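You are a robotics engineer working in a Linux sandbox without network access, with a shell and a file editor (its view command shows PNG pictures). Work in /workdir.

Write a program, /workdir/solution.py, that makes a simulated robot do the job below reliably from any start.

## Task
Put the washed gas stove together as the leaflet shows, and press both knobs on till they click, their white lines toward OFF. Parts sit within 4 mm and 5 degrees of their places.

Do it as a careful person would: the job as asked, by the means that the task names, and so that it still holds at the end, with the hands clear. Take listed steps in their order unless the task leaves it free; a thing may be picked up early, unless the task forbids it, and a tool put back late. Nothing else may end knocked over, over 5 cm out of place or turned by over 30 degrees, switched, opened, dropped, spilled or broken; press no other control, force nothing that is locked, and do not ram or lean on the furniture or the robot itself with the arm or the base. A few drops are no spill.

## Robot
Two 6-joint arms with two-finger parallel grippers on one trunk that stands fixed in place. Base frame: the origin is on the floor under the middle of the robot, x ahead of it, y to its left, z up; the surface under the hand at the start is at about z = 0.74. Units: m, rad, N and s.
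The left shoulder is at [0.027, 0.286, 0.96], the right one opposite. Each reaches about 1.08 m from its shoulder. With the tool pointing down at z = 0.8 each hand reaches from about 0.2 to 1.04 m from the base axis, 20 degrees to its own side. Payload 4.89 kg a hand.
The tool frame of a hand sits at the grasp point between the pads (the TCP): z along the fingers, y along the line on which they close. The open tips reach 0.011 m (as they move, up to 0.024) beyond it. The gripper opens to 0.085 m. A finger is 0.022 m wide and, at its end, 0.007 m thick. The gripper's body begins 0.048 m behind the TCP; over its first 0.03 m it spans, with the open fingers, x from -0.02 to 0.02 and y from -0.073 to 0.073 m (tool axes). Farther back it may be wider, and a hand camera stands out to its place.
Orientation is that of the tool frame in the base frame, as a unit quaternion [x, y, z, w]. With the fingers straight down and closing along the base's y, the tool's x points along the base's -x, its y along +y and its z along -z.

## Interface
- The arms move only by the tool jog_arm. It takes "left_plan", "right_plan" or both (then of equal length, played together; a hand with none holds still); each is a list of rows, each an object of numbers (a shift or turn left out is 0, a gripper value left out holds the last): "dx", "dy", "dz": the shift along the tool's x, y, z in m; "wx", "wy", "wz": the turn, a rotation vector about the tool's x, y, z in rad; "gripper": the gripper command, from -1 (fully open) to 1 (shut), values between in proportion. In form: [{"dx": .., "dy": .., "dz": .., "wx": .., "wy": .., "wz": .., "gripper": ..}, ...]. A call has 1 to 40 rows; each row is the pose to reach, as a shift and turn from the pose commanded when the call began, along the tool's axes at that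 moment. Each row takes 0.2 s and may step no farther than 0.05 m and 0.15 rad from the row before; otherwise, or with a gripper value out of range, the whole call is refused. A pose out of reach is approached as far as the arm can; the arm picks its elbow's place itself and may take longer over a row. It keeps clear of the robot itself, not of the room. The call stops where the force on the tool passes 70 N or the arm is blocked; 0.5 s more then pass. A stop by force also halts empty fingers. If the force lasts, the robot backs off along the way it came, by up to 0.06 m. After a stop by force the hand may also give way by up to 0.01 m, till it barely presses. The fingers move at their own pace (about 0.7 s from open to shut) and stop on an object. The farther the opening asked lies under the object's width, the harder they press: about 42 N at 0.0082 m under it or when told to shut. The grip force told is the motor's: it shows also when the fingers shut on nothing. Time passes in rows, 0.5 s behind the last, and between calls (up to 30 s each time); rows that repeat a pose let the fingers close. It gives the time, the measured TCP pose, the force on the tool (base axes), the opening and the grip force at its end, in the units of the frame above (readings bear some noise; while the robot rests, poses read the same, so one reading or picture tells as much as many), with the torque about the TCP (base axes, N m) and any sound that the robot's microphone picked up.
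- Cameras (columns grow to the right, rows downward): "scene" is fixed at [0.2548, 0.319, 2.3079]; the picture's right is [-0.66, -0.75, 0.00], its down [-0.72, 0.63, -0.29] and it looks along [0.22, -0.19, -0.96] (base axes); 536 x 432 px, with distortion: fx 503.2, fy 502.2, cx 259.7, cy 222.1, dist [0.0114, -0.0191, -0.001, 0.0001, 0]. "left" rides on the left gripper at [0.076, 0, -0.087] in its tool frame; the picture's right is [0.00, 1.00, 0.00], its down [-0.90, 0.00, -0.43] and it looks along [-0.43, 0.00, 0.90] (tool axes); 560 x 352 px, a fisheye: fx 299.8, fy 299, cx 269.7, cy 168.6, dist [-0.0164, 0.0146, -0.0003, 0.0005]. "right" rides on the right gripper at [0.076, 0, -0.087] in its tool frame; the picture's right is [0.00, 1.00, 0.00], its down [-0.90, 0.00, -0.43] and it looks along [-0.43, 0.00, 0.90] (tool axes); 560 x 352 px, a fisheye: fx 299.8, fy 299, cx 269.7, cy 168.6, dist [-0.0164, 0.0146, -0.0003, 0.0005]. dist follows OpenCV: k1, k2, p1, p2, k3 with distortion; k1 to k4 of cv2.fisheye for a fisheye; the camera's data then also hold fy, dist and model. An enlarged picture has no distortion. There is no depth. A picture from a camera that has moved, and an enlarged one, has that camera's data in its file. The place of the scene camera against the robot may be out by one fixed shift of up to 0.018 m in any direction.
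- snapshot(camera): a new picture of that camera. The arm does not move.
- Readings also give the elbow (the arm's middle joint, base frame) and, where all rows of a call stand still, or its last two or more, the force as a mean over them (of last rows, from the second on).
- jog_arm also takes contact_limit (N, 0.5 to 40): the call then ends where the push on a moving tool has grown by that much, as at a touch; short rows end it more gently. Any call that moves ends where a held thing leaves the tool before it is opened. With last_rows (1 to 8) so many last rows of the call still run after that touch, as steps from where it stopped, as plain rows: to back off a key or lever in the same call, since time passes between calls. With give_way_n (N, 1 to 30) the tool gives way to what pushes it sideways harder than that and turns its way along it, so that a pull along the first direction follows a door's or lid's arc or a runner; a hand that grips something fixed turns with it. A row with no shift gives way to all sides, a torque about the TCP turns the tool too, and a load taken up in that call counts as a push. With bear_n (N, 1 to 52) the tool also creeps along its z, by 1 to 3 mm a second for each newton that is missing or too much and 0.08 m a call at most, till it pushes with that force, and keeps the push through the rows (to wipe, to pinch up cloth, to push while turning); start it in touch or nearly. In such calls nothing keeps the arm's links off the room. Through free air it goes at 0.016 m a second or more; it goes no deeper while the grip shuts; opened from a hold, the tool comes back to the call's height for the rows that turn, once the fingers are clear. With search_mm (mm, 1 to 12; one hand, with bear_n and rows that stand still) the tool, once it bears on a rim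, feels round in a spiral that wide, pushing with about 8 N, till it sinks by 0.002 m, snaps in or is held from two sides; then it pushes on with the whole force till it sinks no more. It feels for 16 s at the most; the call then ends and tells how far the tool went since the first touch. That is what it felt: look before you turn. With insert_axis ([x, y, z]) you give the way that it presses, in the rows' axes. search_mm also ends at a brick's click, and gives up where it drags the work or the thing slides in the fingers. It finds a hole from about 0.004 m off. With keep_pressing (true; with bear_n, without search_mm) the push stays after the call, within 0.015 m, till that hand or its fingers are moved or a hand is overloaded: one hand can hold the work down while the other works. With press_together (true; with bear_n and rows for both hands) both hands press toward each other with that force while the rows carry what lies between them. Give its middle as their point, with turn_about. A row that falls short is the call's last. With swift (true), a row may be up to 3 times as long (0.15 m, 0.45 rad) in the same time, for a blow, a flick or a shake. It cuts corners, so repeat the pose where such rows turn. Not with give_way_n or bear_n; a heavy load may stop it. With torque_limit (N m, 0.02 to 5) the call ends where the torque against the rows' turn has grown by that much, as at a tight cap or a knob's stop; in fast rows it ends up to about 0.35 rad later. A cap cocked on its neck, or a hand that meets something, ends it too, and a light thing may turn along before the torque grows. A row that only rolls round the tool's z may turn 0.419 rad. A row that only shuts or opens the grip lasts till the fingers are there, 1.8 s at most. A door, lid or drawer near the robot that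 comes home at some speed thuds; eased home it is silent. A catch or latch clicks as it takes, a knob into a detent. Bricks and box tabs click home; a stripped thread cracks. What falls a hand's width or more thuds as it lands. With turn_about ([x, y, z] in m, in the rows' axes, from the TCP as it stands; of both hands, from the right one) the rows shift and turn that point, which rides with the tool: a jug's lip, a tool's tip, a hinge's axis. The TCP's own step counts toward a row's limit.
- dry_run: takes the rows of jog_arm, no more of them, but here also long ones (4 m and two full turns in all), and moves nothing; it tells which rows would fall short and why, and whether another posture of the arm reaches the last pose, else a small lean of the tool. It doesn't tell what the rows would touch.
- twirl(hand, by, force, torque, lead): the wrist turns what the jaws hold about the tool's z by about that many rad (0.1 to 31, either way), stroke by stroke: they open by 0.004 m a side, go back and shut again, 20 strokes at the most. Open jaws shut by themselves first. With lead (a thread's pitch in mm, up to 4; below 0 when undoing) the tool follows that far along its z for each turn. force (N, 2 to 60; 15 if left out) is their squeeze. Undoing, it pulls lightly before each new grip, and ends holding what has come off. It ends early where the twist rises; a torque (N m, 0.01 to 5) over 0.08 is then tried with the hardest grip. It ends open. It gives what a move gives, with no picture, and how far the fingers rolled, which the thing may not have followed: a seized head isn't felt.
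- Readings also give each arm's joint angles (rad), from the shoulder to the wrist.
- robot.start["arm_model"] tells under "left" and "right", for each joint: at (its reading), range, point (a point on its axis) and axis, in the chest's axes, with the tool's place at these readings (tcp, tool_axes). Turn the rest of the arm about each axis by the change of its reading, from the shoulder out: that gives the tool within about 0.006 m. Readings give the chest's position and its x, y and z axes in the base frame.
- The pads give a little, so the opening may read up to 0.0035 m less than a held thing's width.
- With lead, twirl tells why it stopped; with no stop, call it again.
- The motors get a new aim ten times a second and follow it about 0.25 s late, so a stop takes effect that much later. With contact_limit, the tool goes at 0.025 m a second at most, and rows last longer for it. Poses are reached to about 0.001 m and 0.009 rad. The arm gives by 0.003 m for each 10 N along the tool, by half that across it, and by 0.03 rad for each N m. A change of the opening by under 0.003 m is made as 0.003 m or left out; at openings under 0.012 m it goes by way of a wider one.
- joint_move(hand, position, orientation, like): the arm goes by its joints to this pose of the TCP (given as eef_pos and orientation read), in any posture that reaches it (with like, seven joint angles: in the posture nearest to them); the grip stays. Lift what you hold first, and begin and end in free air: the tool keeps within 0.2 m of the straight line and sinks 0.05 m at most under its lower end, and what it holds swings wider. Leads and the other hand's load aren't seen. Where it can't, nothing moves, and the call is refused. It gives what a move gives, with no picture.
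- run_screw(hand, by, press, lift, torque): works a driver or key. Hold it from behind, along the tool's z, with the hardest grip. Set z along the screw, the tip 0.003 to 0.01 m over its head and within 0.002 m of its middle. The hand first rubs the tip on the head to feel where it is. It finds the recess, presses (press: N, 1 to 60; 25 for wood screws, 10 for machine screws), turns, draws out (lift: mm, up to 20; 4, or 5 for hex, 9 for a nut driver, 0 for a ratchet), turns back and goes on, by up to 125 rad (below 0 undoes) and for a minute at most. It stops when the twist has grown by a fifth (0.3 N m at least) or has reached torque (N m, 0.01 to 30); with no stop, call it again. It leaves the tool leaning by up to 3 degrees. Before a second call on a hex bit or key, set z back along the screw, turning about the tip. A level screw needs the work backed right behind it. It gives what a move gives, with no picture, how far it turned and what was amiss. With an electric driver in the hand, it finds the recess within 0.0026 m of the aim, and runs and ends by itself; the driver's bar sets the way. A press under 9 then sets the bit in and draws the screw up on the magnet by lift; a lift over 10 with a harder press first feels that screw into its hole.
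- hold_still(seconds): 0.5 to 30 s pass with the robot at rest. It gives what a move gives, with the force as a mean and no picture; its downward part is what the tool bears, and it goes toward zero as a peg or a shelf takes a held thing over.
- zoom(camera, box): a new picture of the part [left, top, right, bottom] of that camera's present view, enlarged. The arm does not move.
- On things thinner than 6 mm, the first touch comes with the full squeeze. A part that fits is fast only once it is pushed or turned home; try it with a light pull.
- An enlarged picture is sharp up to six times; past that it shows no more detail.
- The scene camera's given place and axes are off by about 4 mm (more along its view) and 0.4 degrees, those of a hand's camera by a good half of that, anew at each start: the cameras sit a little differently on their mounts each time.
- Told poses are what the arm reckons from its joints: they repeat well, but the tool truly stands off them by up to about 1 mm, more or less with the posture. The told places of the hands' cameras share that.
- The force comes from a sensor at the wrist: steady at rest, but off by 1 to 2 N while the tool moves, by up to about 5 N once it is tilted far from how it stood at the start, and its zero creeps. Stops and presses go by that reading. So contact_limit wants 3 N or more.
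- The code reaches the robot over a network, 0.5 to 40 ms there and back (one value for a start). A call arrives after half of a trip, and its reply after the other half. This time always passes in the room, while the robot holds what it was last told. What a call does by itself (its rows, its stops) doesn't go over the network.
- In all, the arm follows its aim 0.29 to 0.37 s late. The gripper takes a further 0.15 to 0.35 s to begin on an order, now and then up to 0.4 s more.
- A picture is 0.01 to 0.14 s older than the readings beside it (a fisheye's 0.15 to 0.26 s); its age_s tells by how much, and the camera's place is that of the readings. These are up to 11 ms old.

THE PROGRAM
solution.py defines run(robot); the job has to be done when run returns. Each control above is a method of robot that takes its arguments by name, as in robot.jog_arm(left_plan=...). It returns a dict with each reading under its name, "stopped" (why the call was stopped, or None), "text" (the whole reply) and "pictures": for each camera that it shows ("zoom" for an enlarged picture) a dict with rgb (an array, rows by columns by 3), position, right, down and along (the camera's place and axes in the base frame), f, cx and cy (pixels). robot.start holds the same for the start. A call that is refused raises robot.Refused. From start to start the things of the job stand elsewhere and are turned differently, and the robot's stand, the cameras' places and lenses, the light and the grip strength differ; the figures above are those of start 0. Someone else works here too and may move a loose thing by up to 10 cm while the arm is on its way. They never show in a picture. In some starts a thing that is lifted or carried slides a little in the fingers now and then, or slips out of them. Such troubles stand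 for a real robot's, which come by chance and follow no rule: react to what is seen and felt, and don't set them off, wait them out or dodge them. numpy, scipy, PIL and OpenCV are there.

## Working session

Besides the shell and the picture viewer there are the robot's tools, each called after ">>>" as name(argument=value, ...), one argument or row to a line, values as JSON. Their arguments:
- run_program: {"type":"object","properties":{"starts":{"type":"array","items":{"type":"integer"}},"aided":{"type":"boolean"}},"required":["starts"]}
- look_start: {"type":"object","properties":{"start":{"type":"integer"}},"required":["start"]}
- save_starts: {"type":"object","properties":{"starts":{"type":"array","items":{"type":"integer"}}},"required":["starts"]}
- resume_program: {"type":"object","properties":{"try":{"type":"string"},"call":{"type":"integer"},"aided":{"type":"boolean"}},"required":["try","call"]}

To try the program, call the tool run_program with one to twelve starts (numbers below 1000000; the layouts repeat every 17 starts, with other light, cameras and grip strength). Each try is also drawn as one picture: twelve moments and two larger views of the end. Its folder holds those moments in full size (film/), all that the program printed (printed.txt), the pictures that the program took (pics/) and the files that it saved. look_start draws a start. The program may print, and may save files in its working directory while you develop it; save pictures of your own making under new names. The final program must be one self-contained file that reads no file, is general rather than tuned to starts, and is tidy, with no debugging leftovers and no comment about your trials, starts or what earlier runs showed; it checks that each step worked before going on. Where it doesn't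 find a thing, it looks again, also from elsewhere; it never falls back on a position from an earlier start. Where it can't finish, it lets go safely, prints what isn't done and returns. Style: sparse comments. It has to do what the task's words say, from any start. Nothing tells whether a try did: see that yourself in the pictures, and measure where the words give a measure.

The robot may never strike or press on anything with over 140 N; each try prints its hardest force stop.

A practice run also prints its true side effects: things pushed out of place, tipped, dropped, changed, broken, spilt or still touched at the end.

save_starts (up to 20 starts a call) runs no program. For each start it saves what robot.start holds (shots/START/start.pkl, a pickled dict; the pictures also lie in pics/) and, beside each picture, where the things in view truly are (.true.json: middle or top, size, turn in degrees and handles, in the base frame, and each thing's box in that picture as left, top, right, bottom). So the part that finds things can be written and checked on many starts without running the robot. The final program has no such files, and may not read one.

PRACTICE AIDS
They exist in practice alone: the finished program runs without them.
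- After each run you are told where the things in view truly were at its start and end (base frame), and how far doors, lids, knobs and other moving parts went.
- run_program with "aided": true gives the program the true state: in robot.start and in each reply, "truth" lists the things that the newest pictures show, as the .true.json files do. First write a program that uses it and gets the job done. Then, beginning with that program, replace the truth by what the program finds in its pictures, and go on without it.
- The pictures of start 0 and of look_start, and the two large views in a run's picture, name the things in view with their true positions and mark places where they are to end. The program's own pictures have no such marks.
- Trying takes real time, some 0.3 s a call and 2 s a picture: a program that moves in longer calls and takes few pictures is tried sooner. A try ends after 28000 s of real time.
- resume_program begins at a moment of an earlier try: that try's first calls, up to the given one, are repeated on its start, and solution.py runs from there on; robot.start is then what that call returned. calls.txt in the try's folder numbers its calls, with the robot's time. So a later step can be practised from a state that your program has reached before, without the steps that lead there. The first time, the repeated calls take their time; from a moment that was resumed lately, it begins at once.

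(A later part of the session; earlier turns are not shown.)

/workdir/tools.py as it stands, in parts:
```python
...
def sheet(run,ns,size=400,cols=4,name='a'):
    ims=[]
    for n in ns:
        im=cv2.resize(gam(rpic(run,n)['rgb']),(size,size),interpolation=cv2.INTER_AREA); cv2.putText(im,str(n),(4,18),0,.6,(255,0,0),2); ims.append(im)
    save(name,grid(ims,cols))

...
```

```bash
cd /workdir && cat tools.py && cat t25.py && cat dev.sh
```

```text
import pickle, json, numpy as np, cv2
def start(i): return pickle.load(open(f'/workdir/shots/{i}/start.pkl','rb'))
def truth(i):
    out={}
    for c in ['scene','left','right']:
        for t in json.load(open(f'/workdir/shots/{i}/pics/000_{c}.true.json'))['things']:
            out[(t['name'],tuple(t['centre']))]=t
    return list(out.values())
def save(name,rgb,s=1):
    if s!=1: rgb=cv2.resize(rgb,None,fx=s,fy=s,interpolation=cv2.INTER_CUBIC)
    cv2.imwrite(f'/workdir/v/{name}.png',rgb[...,::-1])
def grid(ims,n):
    h=max(i.shape[0] for i in ims);w=max(i.shape[1] for i in ims)
    m=(len(ims)+n-1)//n
    G=np.zeros((m*h,n*w,3),np.uint8)
    for k,i in enumerate(ims):
        if i.ndim==2: i=np.dstack([i]*3)
        G[k//n*h:k//n*h+i.shape[0],k%n*w:k%n*w+i.shape[1]]=i
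    return G
def pk(run,name): return pickle.load(open(f'/workdir/runs/{run}/{name}.pkl','rb'))
def zp(run,name):
    p=pk(run,name)['pictures']; return p[list(p)[0]]
def gam(im,g=0.6): return (255*(im/255.)**g).astype(np.uint8)
def overlay(pic,bodies,others=(),size=None,edges=False,sp=8):
    im=gam(pic.rgb).copy()
    if edges:
        for u,v in pic.edge_at[:-1]: im[min(int(v+.5),im.shape[0]-1),min(int(u+.5),im.shape[1]-1)]=(0,255,0)
    if len(bodies):
        P,T,W=pic.contour(bodies,others,sp)
        for u,w in zip(pic.project(P),W): cv2.circle(im,(int(round(u[0]*16)),int(round(u[1]*16))),22,(255,0,0) if w>=1 else (0,80,255),-1,cv2.LINE_AA,4)
    return cv2.resize(im,(size,int(size*im.shape[0]/im.shape[1])),interpolation=cv2.INTER_AREA) if size else im
import glob as _g
def rpic(run,n):
    f=sorted(_g.glob(f'/workdir/runs/{run}/pics/*_zoom.png'))[n-1]
    d=json.load(open(f[:-4]+'.json')); d['rgb']=cv2.imread(f)[...,::-1].copy(); return d
def sheet(run,ns,size=400,cols=4,name='a'):
    ims=[]
    for n in ns:
        im=cv2.resize(gam(rpic(run,n)['rgb']),(size,size),interpolation=cv2.INTER_AREA); cv2.putText(im,str(n),(4,18),0,.6,(255,0,0),2); ims.append(im)
    save(name,grid(ims,cols))

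def state(run,n):
    import sol
    class R: start=start(int(run.split('start')[1])%17); Refused=Exception
    d=pk(run,'state_%d'%n); j=sol.Job(R); sc=j.scene; sc.__dict__.update(d['scene'])
    for p,f,s in zip(sc.parts,d['poses'],d['seats']): p.pose=f; p.fitted=s is not None
    for a,x in zip(j.arms,d['arms']):
        a.__dict__.update(x); a.load=None if x['load'] is None else sc.parts[x['load']]
        if a.side==d['active']: j.active=a
    return j
import glob,json,sys,numpy as np
for run in sys.argv[1:]:
    F=sorted(glob.glob(run+'/pics/*_zoom.json'))[19:]
    P=np.array([json.load(open(f))['position'] for f in F])
    rep=[k+21 for k in range(len(P)-1) if np.linalg.norm(P[k]-P[k+1])<0.008]
    high=[k+20 for k in range(len(P)-1) if P[k,2]>1.065 and P[k+1,2]>1.04 and k<len(P)-12 and not (k and P[k-1,2]>1.065)]
    print(run,len(F)+19,'repeats',rep,'searches',high)
#!/bin/bash
cd /workdir; ./build.sh; cat sol.py dev_spy.py > solution.py; python3 -c "import solution"
```

View /workdir/runs/044_start374002/film.png

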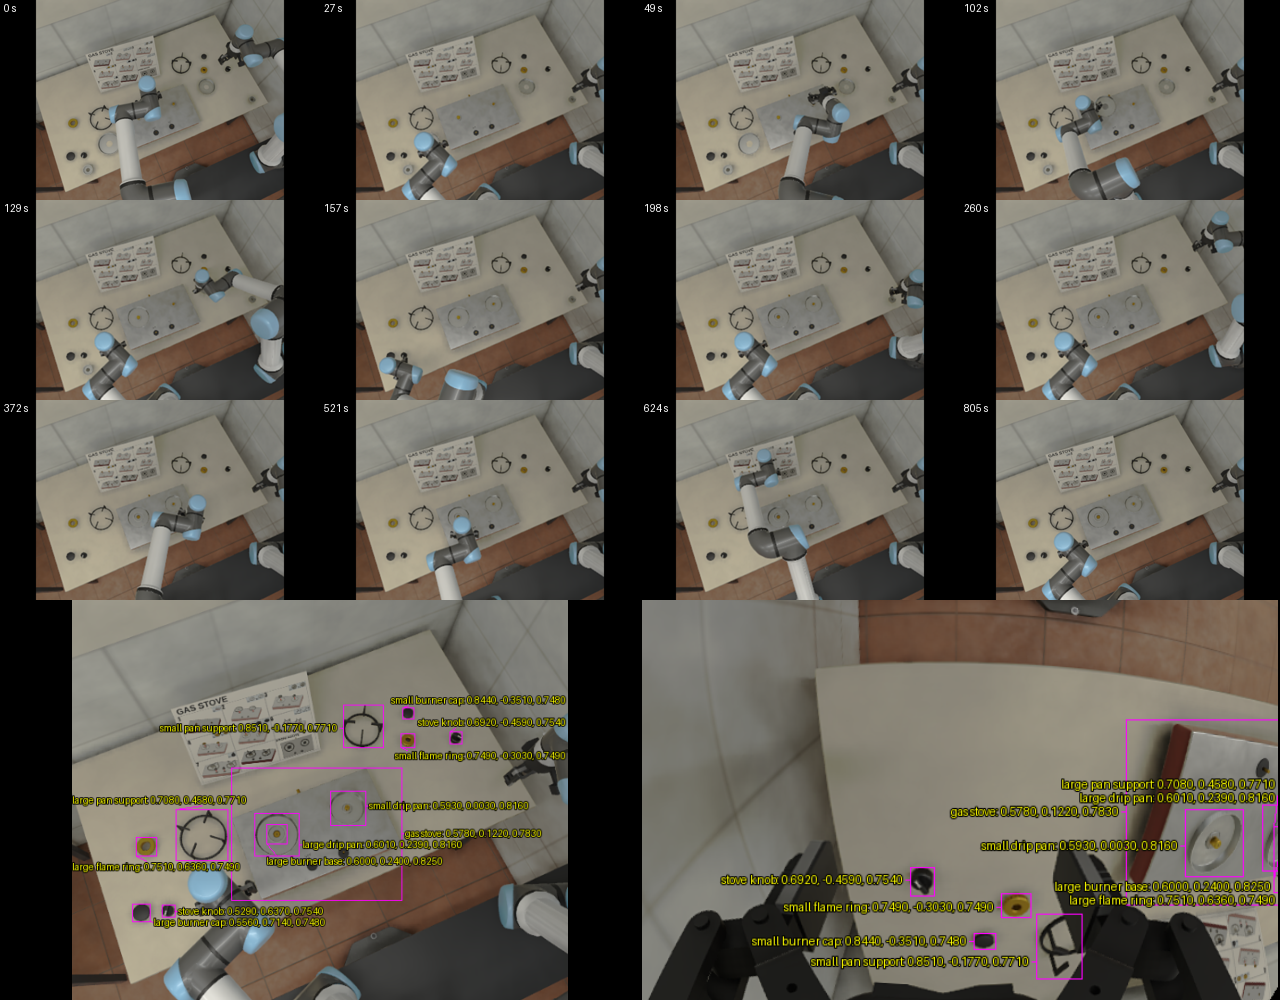

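```bash
cd /workdir && cut -c1-200 runs/044_start374002/calls.txt | head -150; python3 t25.py runs/044_*
```

```text
1 4.7 s jog_arm
2 8.5 s jog_arm
3 10.6 s jog_arm
4 10.7 s zoom
5 12.9 s jog_arm
6 15.0 s jog_arm
7 15.0 s zoom
8 17.2 s jog_arm
9 17.3 s zoom
10 17.4 s zoom
11 19.9 s jog_arm
12 20.0 s zoom
13 20.1 s zoom
14 22.6 s jog_arm
15 22.7 s zoom
16 22.8 s zoom
17 26.7 s jog_arm
18 29.2 s jog_arm
19 29.3 s zoom
20 29.4 s zoom
21 31.9 s jog_arm
22 32.0 s zoom
23 32.1 s zoom
24 34.7 s jog_arm
25 34.7 s zoom
26 34.8 s zoom
27 38.6 s jog_arm
28 38.7 s zoom
29 38.8 s zoom
30 41.6 s jog_arm
31 41.6 s zoom
32 41.7 s zoom
33 49.0 s jog_arm
34 49.0 s zoom
35 83.5 s jog_arm
36 85.2 s jog_arm
37 85.2 s zoom
38 87.5 s jog_arm
39 88.8 s jog_arm
40 89.8 s jog_arm
41 90.9 s jog_arm
42 92.0 s jog_arm
43 94.6 s jog_arm
44 96.1 s jog_arm
45 101.7 s jog_arm
46 101.8 s zoom
47 104.5 s jog_arm
48 104.6 s zoom
49 106.0 s jog_arm
50 107.1 s jog_arm
51 108.2 s jog_arm
52 109.2 s jog_arm
53 111.1 s jog_arm
54 112.4 s jog_arm
55 114.9 s jog_arm
56 114.9 s zoom
57 118.1 s jog_arm
58 121.6 s jog_arm
59 123.3 s jog_arm
60 123.3 s zoom
61 125.6 s jog_arm
62 126.9 s jog_arm
63 127.9 s jog_arm
64 129.0 s jog_arm
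65 130.1 s jog_arm
66 132.7 s jog_arm
67 134.4 s jog_arm
68 138.9 s jog_arm
69 138.9 s zoom
70 141.7 s jog_arm
71 141.7 s zoom
72 143.8 s jog_arm
73 145.7 s jog_arm
74 147.0 s jog_arm
75 149.5 s jog_arm
76 149.6 s zoom
77 153.9 s jog_arm
78 157.4 s jog_arm
79 159.3 s jog_arm
80 159.3 s zoom
81 162.2 s jog_arm
82 163.4 s jog_arm
83 164.5 s jog_arm
84 165.6 s jog_arm
85 166.7 s jog_arm
86 169.3 s jog_arm
87 171.3 s jog_arm
88 177.3 s jog_arm
89 177.3 s zoom
90 179.4 s jog_arm
91 179.5 s zoom
92 181.0 s jog_arm
93 182.1 s jog_arm
94 183.2 s jog_arm
95 184.2 s jog_arm
96 186.1 s jog_arm
97 187.3 s jog_arm
98 189.8 s jog_arm
99 189.9 s zoom
100 193.2 s jog_arm
101 196.1 s jog_arm
102 197.8 s jog_arm
103 197.8 s zoom
104 200.7 s jog_arm
105 201.9 s jog_arm
106 204.6 s jog_arm
107 206.9 s jog_arm
108 209.1 s jog_arm
109 211.3 s jog_arm
110 213.7 s jog_arm
111 215.3 s jog_arm
112 215.4 s zoom
113 217.9 s jog_arm
114 218.0 s zoom
115 234.7 s jog_arm
116 234.7 s zoom
117 237.3 s jog_arm
118 237.4 s zoom
119 240.4 s jog_arm
120 240.5 s zoom
121 243.0 s jog_arm
122 243.1 s zoom
123 260.2 s jog_arm
124 260.2 s zoom
125 262.8 s jog_arm
126 262.8 s zoom
127 279.0 s jog_arm
128 279.1 s zoom
129 281.6 s jog_arm
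130 281.6 s zoom
131 314.9 s jog_arm
132 315.0 s zoom
133 317.5 s jog_arm
134 317.6 s zoom
135 350.6 s jog_arm
136 350.7 s zoom
137 353.2 s jog_arm
138 353.2 s zoom
139 367.9 s jog_arm
140 371.6 s jog_arm
141 372.8 s jog_arm
142 372.9 s zoom
143 375.4 s jog_arm
144 375.5 s zoom
145 406.8 s jog_arm
146 406.8 s zoom
147 409.4 s jog_arm
148 409.4 s zoom
149 440.4 s jog_arm
150 444.6 s jog_arm
runs/044_start340000 107 repeats [] searches [39, 52, 58, 71]
runs/044_start357001 122 repeats [25, 27, 29, 31, 33, 35, 37, 39] searches [24, 65, 78, 82]
runs/044_start374002 80 repeats [] searches [33, 37, 39, 41, 43, 47, 49, 55, 57, 63, 65]
runs/044_start391003 79 repeats [] searches []
runs/044_start408004 81 repeats [] searches []
runs/044_start425005 79 repeats [] searches []
```

```bash
cd /workdir && python3 -c "
import tools
tools.sheet('044_start374002', range(30,38), size=400, cols=4, name='a')
"; ls runs/044_start374002/pics | sed -n 60,80p; ls runs/044_start374002/film; wc -l src/*
```

```text
093_zoom.png
098_zoom.json
098_zoom.png
109_zoom.json
109_zoom.png
111_zoom.json
111_zoom.png
120_zoom.json
120_zoom.png
125_zoom.json
125_zoom.png
135_zoom.json
135_zoom.png
137_zoom.json
137_zoom.png
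140_zoom.json
140_zoom.png
142_zoom.json
142_zoom.png
144_zoom.json
144_zoom.png
00_0s.png
01_27s.png
02_49s.png
03_102s.png
04_129s.png
05_157s.png
06_198s.png
07_260s.png
08_372s.png
09_521s.png
10_624s.png
11_805s.png
  282 src/a_geom.py
   56 src/b_shapes.py
  271 src/c_vision.py
  260 src/d_arm.py
  103 src/e_parts.py
  271 src/f_scene.py
  239 src/g_plan.py
  385 src/h_job.py
 1867 total
```

View /workdir/v/a.png

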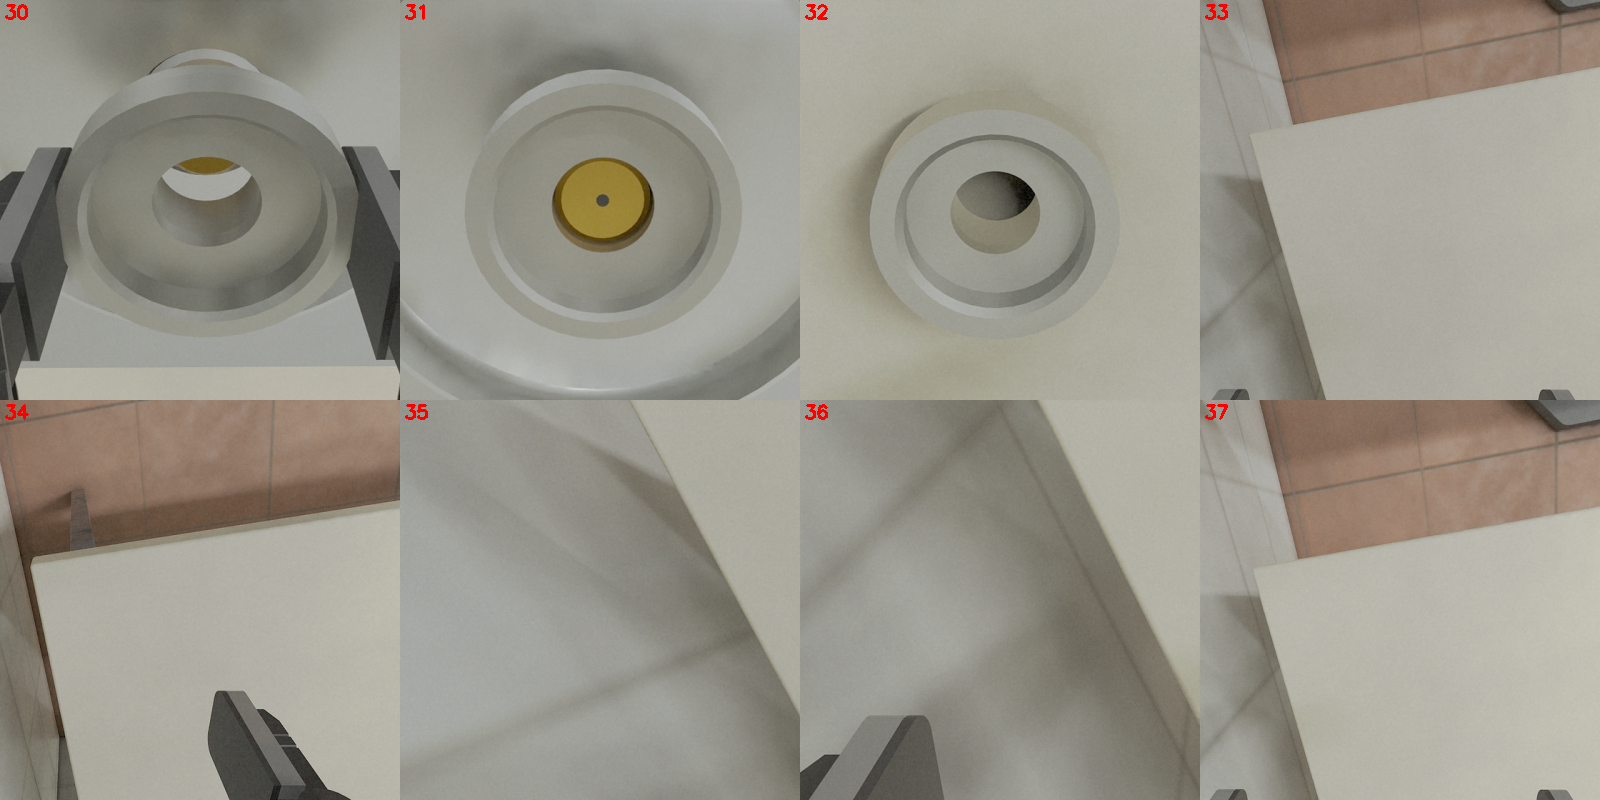

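```bash
cd /workdir && cat src/h_job.py
```

```text
# ---------------------------------------------------------------- job

TRIES_PER_PART = 12


class Job:
    def __init__(self, robot):
        self.left, self.right = self.arms = Arm(robot, "left"), Arm(robot, "right")
        self.scene = Scene()
        self.planner = Planner(self.scene)
        self.active = self.left
        self.stove_in_doubt = False

    # moving

    def go(self, arm, goal):
        if arm is not self.active:
            self.park()
            self.active = arm
        arm.move(*self.planner.route(arm, goal), speed=0.15 if arm.load else 0.22)

    def park(self):
        self.go(self.active, rest_pose(self.active.outward))

    def withdraw(self, length=LOOK_HEIGHT):
        self.active.move(self.planner.retreat(self.active, length), speed=0.1)

    # looking

    def look_at(self, bodies, border=0.012):
        points = skin_of(bodies)[::3]
        return self.active.look(np.vstack([points + shift * border for shift in circle(4)]), 2)

    def look_twice(self, points, distance, border, hiders=()):
        """Two pictures of the points from different sides."""
        pictures = []
        for _ in range(2):
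            arms = [self.active] if pictures else self.arms
            arm, frame = self.planner.viewpoint(arms, points, distance, hiders, pictures[0].eye if pictures else None)
            self.go(arm, frame)
            if self.planner.room(arm, frame, self.scene.bodies(), FULL_OPENING) > BERTH:
                arm.open(FULL_OPENING)
            pictures.append(arm.look(np.vstack([points + shift * border for shift in circle(4)]), 2))
        return pictures

    def close_pictures(self, part, frame):
        points = apply(frame, part.shape.skin[::len(part.shape.skin) // 80 + 1])
        points = points[distance_to(self.scene.bodies(part), points) > 0] + UP * 2 * MM
        if len(points) < 10:
            raise Setback(f"the {part.name} cannot lie there")
        return self.look_twice(points, 0.14 + 1.3 * part.shape.reach, 0.025, self.scene.bodies(part))

    def survey(self, offset):
        pictures = []
        for arm, y, xs in ((self.right, -0.42, (0.56, 0.72, 0.88)), (self.left, 0.42, (0.56, 0.72, 0.88)),
                           (self.left, 0, (0.76, 0.56))):
            for x in xs:
                frame = arm.in_reach(pose((x + offset, y - offset * np.sign(y), SURVEY_HEIGHT), pointing(0)))
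                if self.planner.room(arm, frame, self.scene.bodies()) < BERTH:
                    continue
                self.go(arm, frame)
                arm.open(FULL_OPENING)
                below = np.r_[frame[:2, 3], TABLE]
                pictures += [arm.look([below + (dx, side * dy, 0) for dx in (-0.12, 0.2) for dy in (-0.06, 0.33)], 4)
                             for side in (1, -1)]
        return pictures

    def locate_stove(self):
        pictures = []
        for offset in (0, -0.06):
            pictures += self.survey(offset)
            if self.scene.stove is not None and self.scene.fit_stove(pictures, self.scene.stove):
                return pictures
            if self.scene.find_stove(pictures):
                return pictures
        raise Setback("the stove was not found")

    def begin(self):
        for arm in self.arms:
            arm.open(FULL_OPENING)
            arm.move(raised(arm.aim, max(SURVEY_HEIGHT - arm.aim[2, 3], 0)), rest_pose(arm.outward))
        for arm in self.arms:
            for ahead in (0.06, 0.16, 0.26):
                self.go(arm, shifted(rest_pose(arm.outward), (ahead, 0, 0)))
                if arm.calibrate():
                    break
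        pictures = self.locate_stove()
        for y in (0, -0.1, 0.15):
            self.go(self.left, pose((0.58, y, SURVEY_HEIGHT), pointing(0, 45 * DEG)))
            corners = [(x, y + side, z) for x, z in ((0.83, TABLE), (1.1, 1.05)) for side in (-0.36, 0.36)]
            if self.scene.find_leaflet(self.left.look(corners)):
                break
        doubtful = self.scene.take_stock(pictures)
        self.scene.find_wall(pictures)
        self.adopt(doubtful)
        self.scene.find_wall(pictures)
        self.scene.pair_knobs()
        self.scene.map_table()

    def adopt(self, sightings):
        """Looks at each sighting from close by and takes the part and attitude that fit it best."""
        scene = self.scene
        while True:
            sightings = [(part, frame) for part, frame in sightings
                         if part.pose is None and scene.has_room_for(part, frame, 8 * MM)]
            if not sightings:
                return
            first, place = sightings[0]
            middles = np.array([apply(frame, part.shape.middle) for part, frame in sightings])
            here = np.linalg.norm(middles - middles[0], axis=1) < 0.7 * first.shape.reach
            rivals, sightings = list(itertools.compress(sightings, here)), list(itertools.compress(sightings, ~here))
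            try:
                pictures = self.close_pictures(first, place)
            except Setback:
                continue
            matches = [(part, scene.triangulate(part, frame, pictures[0], pictures)) for part, frame in rivals[:12]]
            part, match = max(matches, key=lambda entry: entry[1].score)
            # Of attitudes that fit about as well, the one that accounts for more edges is right.
            match = max((rival for other, rival in matches if other is part and rival.score > match.score - 0.2),
                        key=lambda rival: (rival.score - 0.25) * rival.count)
            if match.score > LIKELY and scene.has_room_for(part, match.pose):
                part.pose = match.pose

    def search(self, part):
        """Looks for a part round its last place, then farther and farther from there."""
        scene = self.scene
        places = [] if part.pose is None else [np.r_[part.middle[:2], TABLE]]
        places += sorted(scene.tiles, key=lambda tile: np.linalg.norm(tile - (places + scene.tiles)[0]))
        part.pose, looked = None, 0
        for place in places:
            try:
                pictures = self.look_twice(place + UP * 0.03 + circle(8) * 0.05, 0.33, 0.06 + part.shape.reach)
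            except Setback:
                continue
            looked += 1
            scene.forget_moved(pictures)
            self.adopt(scene.sightings(pictures, around(place, 0.16)))
            if part.pose is not None:
                return
        raise (Lost if looked > len(places) / 2 else Setback)(f"the {part.name} was not found")

    # handling

    def plan_for(self, part, arms, to_seat=True):
        plan = self.planner.fitting(part, arms) if to_seat and tilt_of(part.pose) < 40 * DEG else None
        return plan or self.planner.righting(part, arms)

    def pick_up(self, part, plan):
        """Checks the part's place once more and grips it; returns the plan as it then stands."""
        arm = plan.arm
        if stands_on_table(part.pose):
            self.go(arm, arm.in_reach(backed(plan.pick, LOOK_HEIGHT)))
            arm.open(plan.grip.opening)
            match = self.scene.examine(part, part.pose, [self.look_at([part.body])], 4)
            if match.score < LIKELY:
                raise Setback(f"the {part.name} is not where it was")
            part.pose = match.pose
            plan = self.plan_for(part, [arm], plan.place is not None)
            if not plan:
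                raise Setback(f"no grip on the {part.name}")
        before = backed(plan.pick, 0.045)
        self.go(arm, before)
        arm.open(plan.grip.opening)
        arm.settle(before)
        if arm.feel(plan.pick):
            raise Setback(f"touched something on the way to the {part.name}")
        arm.shut()
        if arm.width < 1.2 * MM or abs(arm.width - plan.grip.width) > 4.5 * MM:
            arm.open(plan.grip.opening)
            raise Setback(f"missed the {part.name}")
        arm.load, arm.load_pose = part, inverse(arm.tool) @ part.pose
        part.latched = part.shape is not KNOB
        return plan

    def measure_load(self):
        arm = self.active
        part, tool = arm.load, arm.tool
        picture = self.look_at([(part.shape, tool @ arm.load_pose)], 0.008)
        best = Match(None)
        for spread in ((2, 1.5, 2, 2, 3, 2), (6, 2, 6, 4, 10, 4), (10, 2, 10, 6, 25, 8)):
            match = fit([(part.shape, pose())], tool @ arm.load_pose, [picture], spread, axes=tool[:3, :3],
                        rounds=3, tries=3000)
            best = match if match.score > best.score + 0.03 else best
            if best.score > SURE:
                break
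        if best.score < 0.4:
            raise Setback(f"the {part.name} is not seen in the fingers")
        arm.load_pose = inverse(tool) @ best.pose

    def sight_seat(self, plan):
        """The seat's pose as the camera of the loaded hand sees it."""
        arm, stove = plan.arm, self.scene.stove
        part, stack = arm.load, self.scene.stack_at(arm.load.seat)
        mates = [stack[0]] if len(stack) < 3 else [stack[-1], stack[-2]] if part.round else [stack[1], stack[-2]]
        views = self.planner.views_past_load(arm, plan.place, moved(mates[:1], stove), part.depth + 0.02)
        for view, span in zip(views, (3, 5, 8)):
            self.go(arm, view)
            picture = self.look_at(moved(mates[:1], stove))
            for mate in mates:
                others = moved([body for body in stack if body is not mate], stove) + arm.bodies(arm.tool)[2:]
                match = fit([mate], stove, [picture], (span, span, 2, 0, 0, 0), others, rounds=3)
                if match.score > LIKELY and match.count > 80:
                    return match.pose @ part.seat
        self.stove_in_doubt = True
        raise Setback(f"the seat of the {part.name} is not seen")

    def levelled(self, target):
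        """The tool pose that puts the load on the target with the least turning."""
        arm = self.active
        held = arm.aim @ arm.load_pose
        if arm.load.round:
            turn = unit(np.cross(held[:3, 2], UP)) * tilt_of(held)
            target = pose(target[:3, 3], rot(turn) @ held[:3, :3])
        else:
            target = min(target @ arm.load.spins, key=lambda frame: angle_between(frame, held))
        return target @ inverse(arm.load_pose)

    def insert(self, plan, target):
        arm, part = plan.arm, plan.arm.load
        obstacles, clear = self.scene.bodies(part), part.depth + 0.007
        self.go(arm, raised(shifted(plan.place, (target - self.scene.stove @ part.seat)[:3, 3]), clear))
        for shift in np.vstack([np.zeros((2, 3)), circle(4) * 2 * MM]):
            self.measure_load()
            goal = shifted(self.levelled(target), shift)
            stops = [z for z in np.arange(-1.5 * MM, part.slack, 0.5 * MM)
                     if clearance(arm.bodies(raised(goal, z), plan.grip.opening)[:2], obstacles) > 0.3 * MM]
            if not stops or not arm.reaches(np.array([goal, raised(goal, clear)]), 0.005).all():
                raise Setback(f"the {part.name} sits badly in the fingers")
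            arm.settle(raised(goal, clear))
            touched, deep_enough = arm.feel(raised(goal, stops[0]), 4.0), goal[2, 3] + part.slack
            if touched and arm.tool[2, 3] > deep_enough and plan.grip.central:
                arm.bear_down(10, search_mm=3)
                arm.ease_off()
            if not touched or arm.tool[2, 3] < deep_enough:
                return
            arm.move(raised(goal, clear), speed=0.05)
        raise Setback(f"the {part.name} does not go in")

    def press(self):
        """Bears down harder and harder till the knob clicks."""
        arm = self.active
        for force in (14, 26, 38, 52):
            if not arm.heard_click():
                arm.bear_down(force)
        arm.ease_off()
        return arm.heard_click()

    def check_seated(self, part, target):
        match = self.scene.confirm(part, target, [self.look_at([(part.shape, target)])])
        if match.score < LIKELY or not part.sits_on(match.pose, target):
            match = self.scene.confirm(part, target, self.close_pictures(part, target))
        if match.score < LIKELY or not part.sits_on(match.pose, target):
            raise Setback(f"the {part.name} does not sit right")
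        part.pose = upright(*match.pose[:2, 3], TABLE + part.seat[2, 3], yaw_of(match.pose))

    def let_go(self, opening):
        arm = self.active
        arm.load.pose = arm.tool @ arm.load_pose
        arm.open(opening)

    def lay_down(self, opening):
        arm, part = self.active, self.active.load
        for _, tool in self.planner.ways_down(arm, part, inverse(arm.load_pose), opening):
            place = self.planner.laying(arm, part, tool, opening)
            if place is not None:
                break
        else:
            raise Setback(f"no place for the {part.name}")
        self.go(arm, raised(place, 0.03))
        arm.feel(raised(place, -1 * MM), 4.0)
        self.let_go(opening)
        # Straight back first: a part that leans on the fingers would be lifted with them.
        arm.move(arm.in_reach(backed(arm.aim, 0.06), 0.005), speed=0.04)

    def make_room(self, part):
        """Carries away a loose part that hems this one in."""
        neighbours = [(clearance([other.body], [part.body], 0.1), other) for other in self.scene.parts
                      if other is not part and not other.fitted and other.pose is not None]
        self.planner.keep_clear = [part.middle]
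        for room, other in sorted(neighbours, key=lambda entry: entry[0] - 0.5 * entry[1].shape.height):
            plan = room < 0.1 and self.planner.righting(other, self.arms)
            if plan:
                with contextlib.suppress(Setback):
                    self.lay_down(self.pick_up(other, plan).grip.opening)
                self.recover(other)
                return
        raise Setback(f"no grip on the {part.name}")

    def install(self, part):
        self.planner.keep_clear = []
        plan = self.plan_for(part, self.arms)
        if not plan:
            self.make_room(part)
            return
        plan = self.pick_up(part, plan)
        if plan.place is None:
            self.lay_down(plan.grip.opening)
            self.search(part)
            return
        target = self.sight_seat(plan)
        plan.arm.sounds = ""
        self.insert(plan, target)
        part.latched = part.shape is not KNOB or self.press()
        self.let_go(plan.grip.opening)
        self.withdraw()
        if not part.latched:
            raise Setback(f"the {part.name} did not click")
        self.check_seated(part, target)
        part.fitted = True

    def free_hand(self):
        self.withdraw(0.045)
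        if self.active.load:
            self.lay_down(self.active.width + 0.014)

    def recover(self, part):
        self.free_hand()
        if self.stove_in_doubt:
            self.stove_in_doubt = False
            self.locate_stove()
        self.search(part)
        part.fitted = part.latched and part.sits_on(part.pose, self.scene.stove @ part.seat)

    def fit_part(self, part):
        setback = None
        for attempt in range(TRIES_PER_PART):
            self.planner.variety = 0.6 * max(attempt - 1, 0)
            try:
                if setback or part.pose is None:
                    self.recover(part)
                setback = None
                if not part.fitted:
                    self.install(part)
            except Setback as trouble:
                setback = trouble
            if part.fitted:
                return
        raise Lost(setback or f"the {part.name} could not be stood up")

    def review(self):
        """Looks at the outermost parts once more and marks those that were knocked out of place."""
        for part in self.scene.parts[6:]:
            left_at = part.pose
            match = self.scene.confirm(part, left_at, self.close_pictures(part, left_at))
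            if match.score < LIKELY or not part.sits_on(match.pose, left_at, 1.5):
                part.fitted = False
                self.search(part)
                part.fitted = part.sits_on(part.pose, left_at, 1.5)

    def assemble(self):
        for _ in range(3):
            for part in self.scene.parts:
                if not part.fitted:
                    self.fit_part(part)
            self.review()
            if all(part.fitted for part in self.scene.parts):
                return

    def clear_away(self):
        """Sets down what is still held and takes the hand out of the way."""
        arm = self.active
        with contextlib.suppress(Setback):
            if arm.load:
                self.free_hand()
        with contextlib.suppress(Setback):
            if arm.load:
                arm.feel(raised(arm.aim, TABLE - skin_of(arm.bodies(arm.aim))[:, 2].min()), 4.0)
                self.let_go(arm.width + 0.014)
                self.withdraw()
        with contextlib.suppress(Setback):
            self.park()


def run(robot):
    job = Job(robot)
    try:
        job.begin()
        job.assemble()
    except Exception as trouble:
        print(f"Stopped: {trouble}.")
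    job.clear_away()
    left_over = [part.name for part in job.scene.parts if not part.fitted]
    print(f"Not fitted: {', '.join(left_over)}." if left_over else "The stove is put together.")
```

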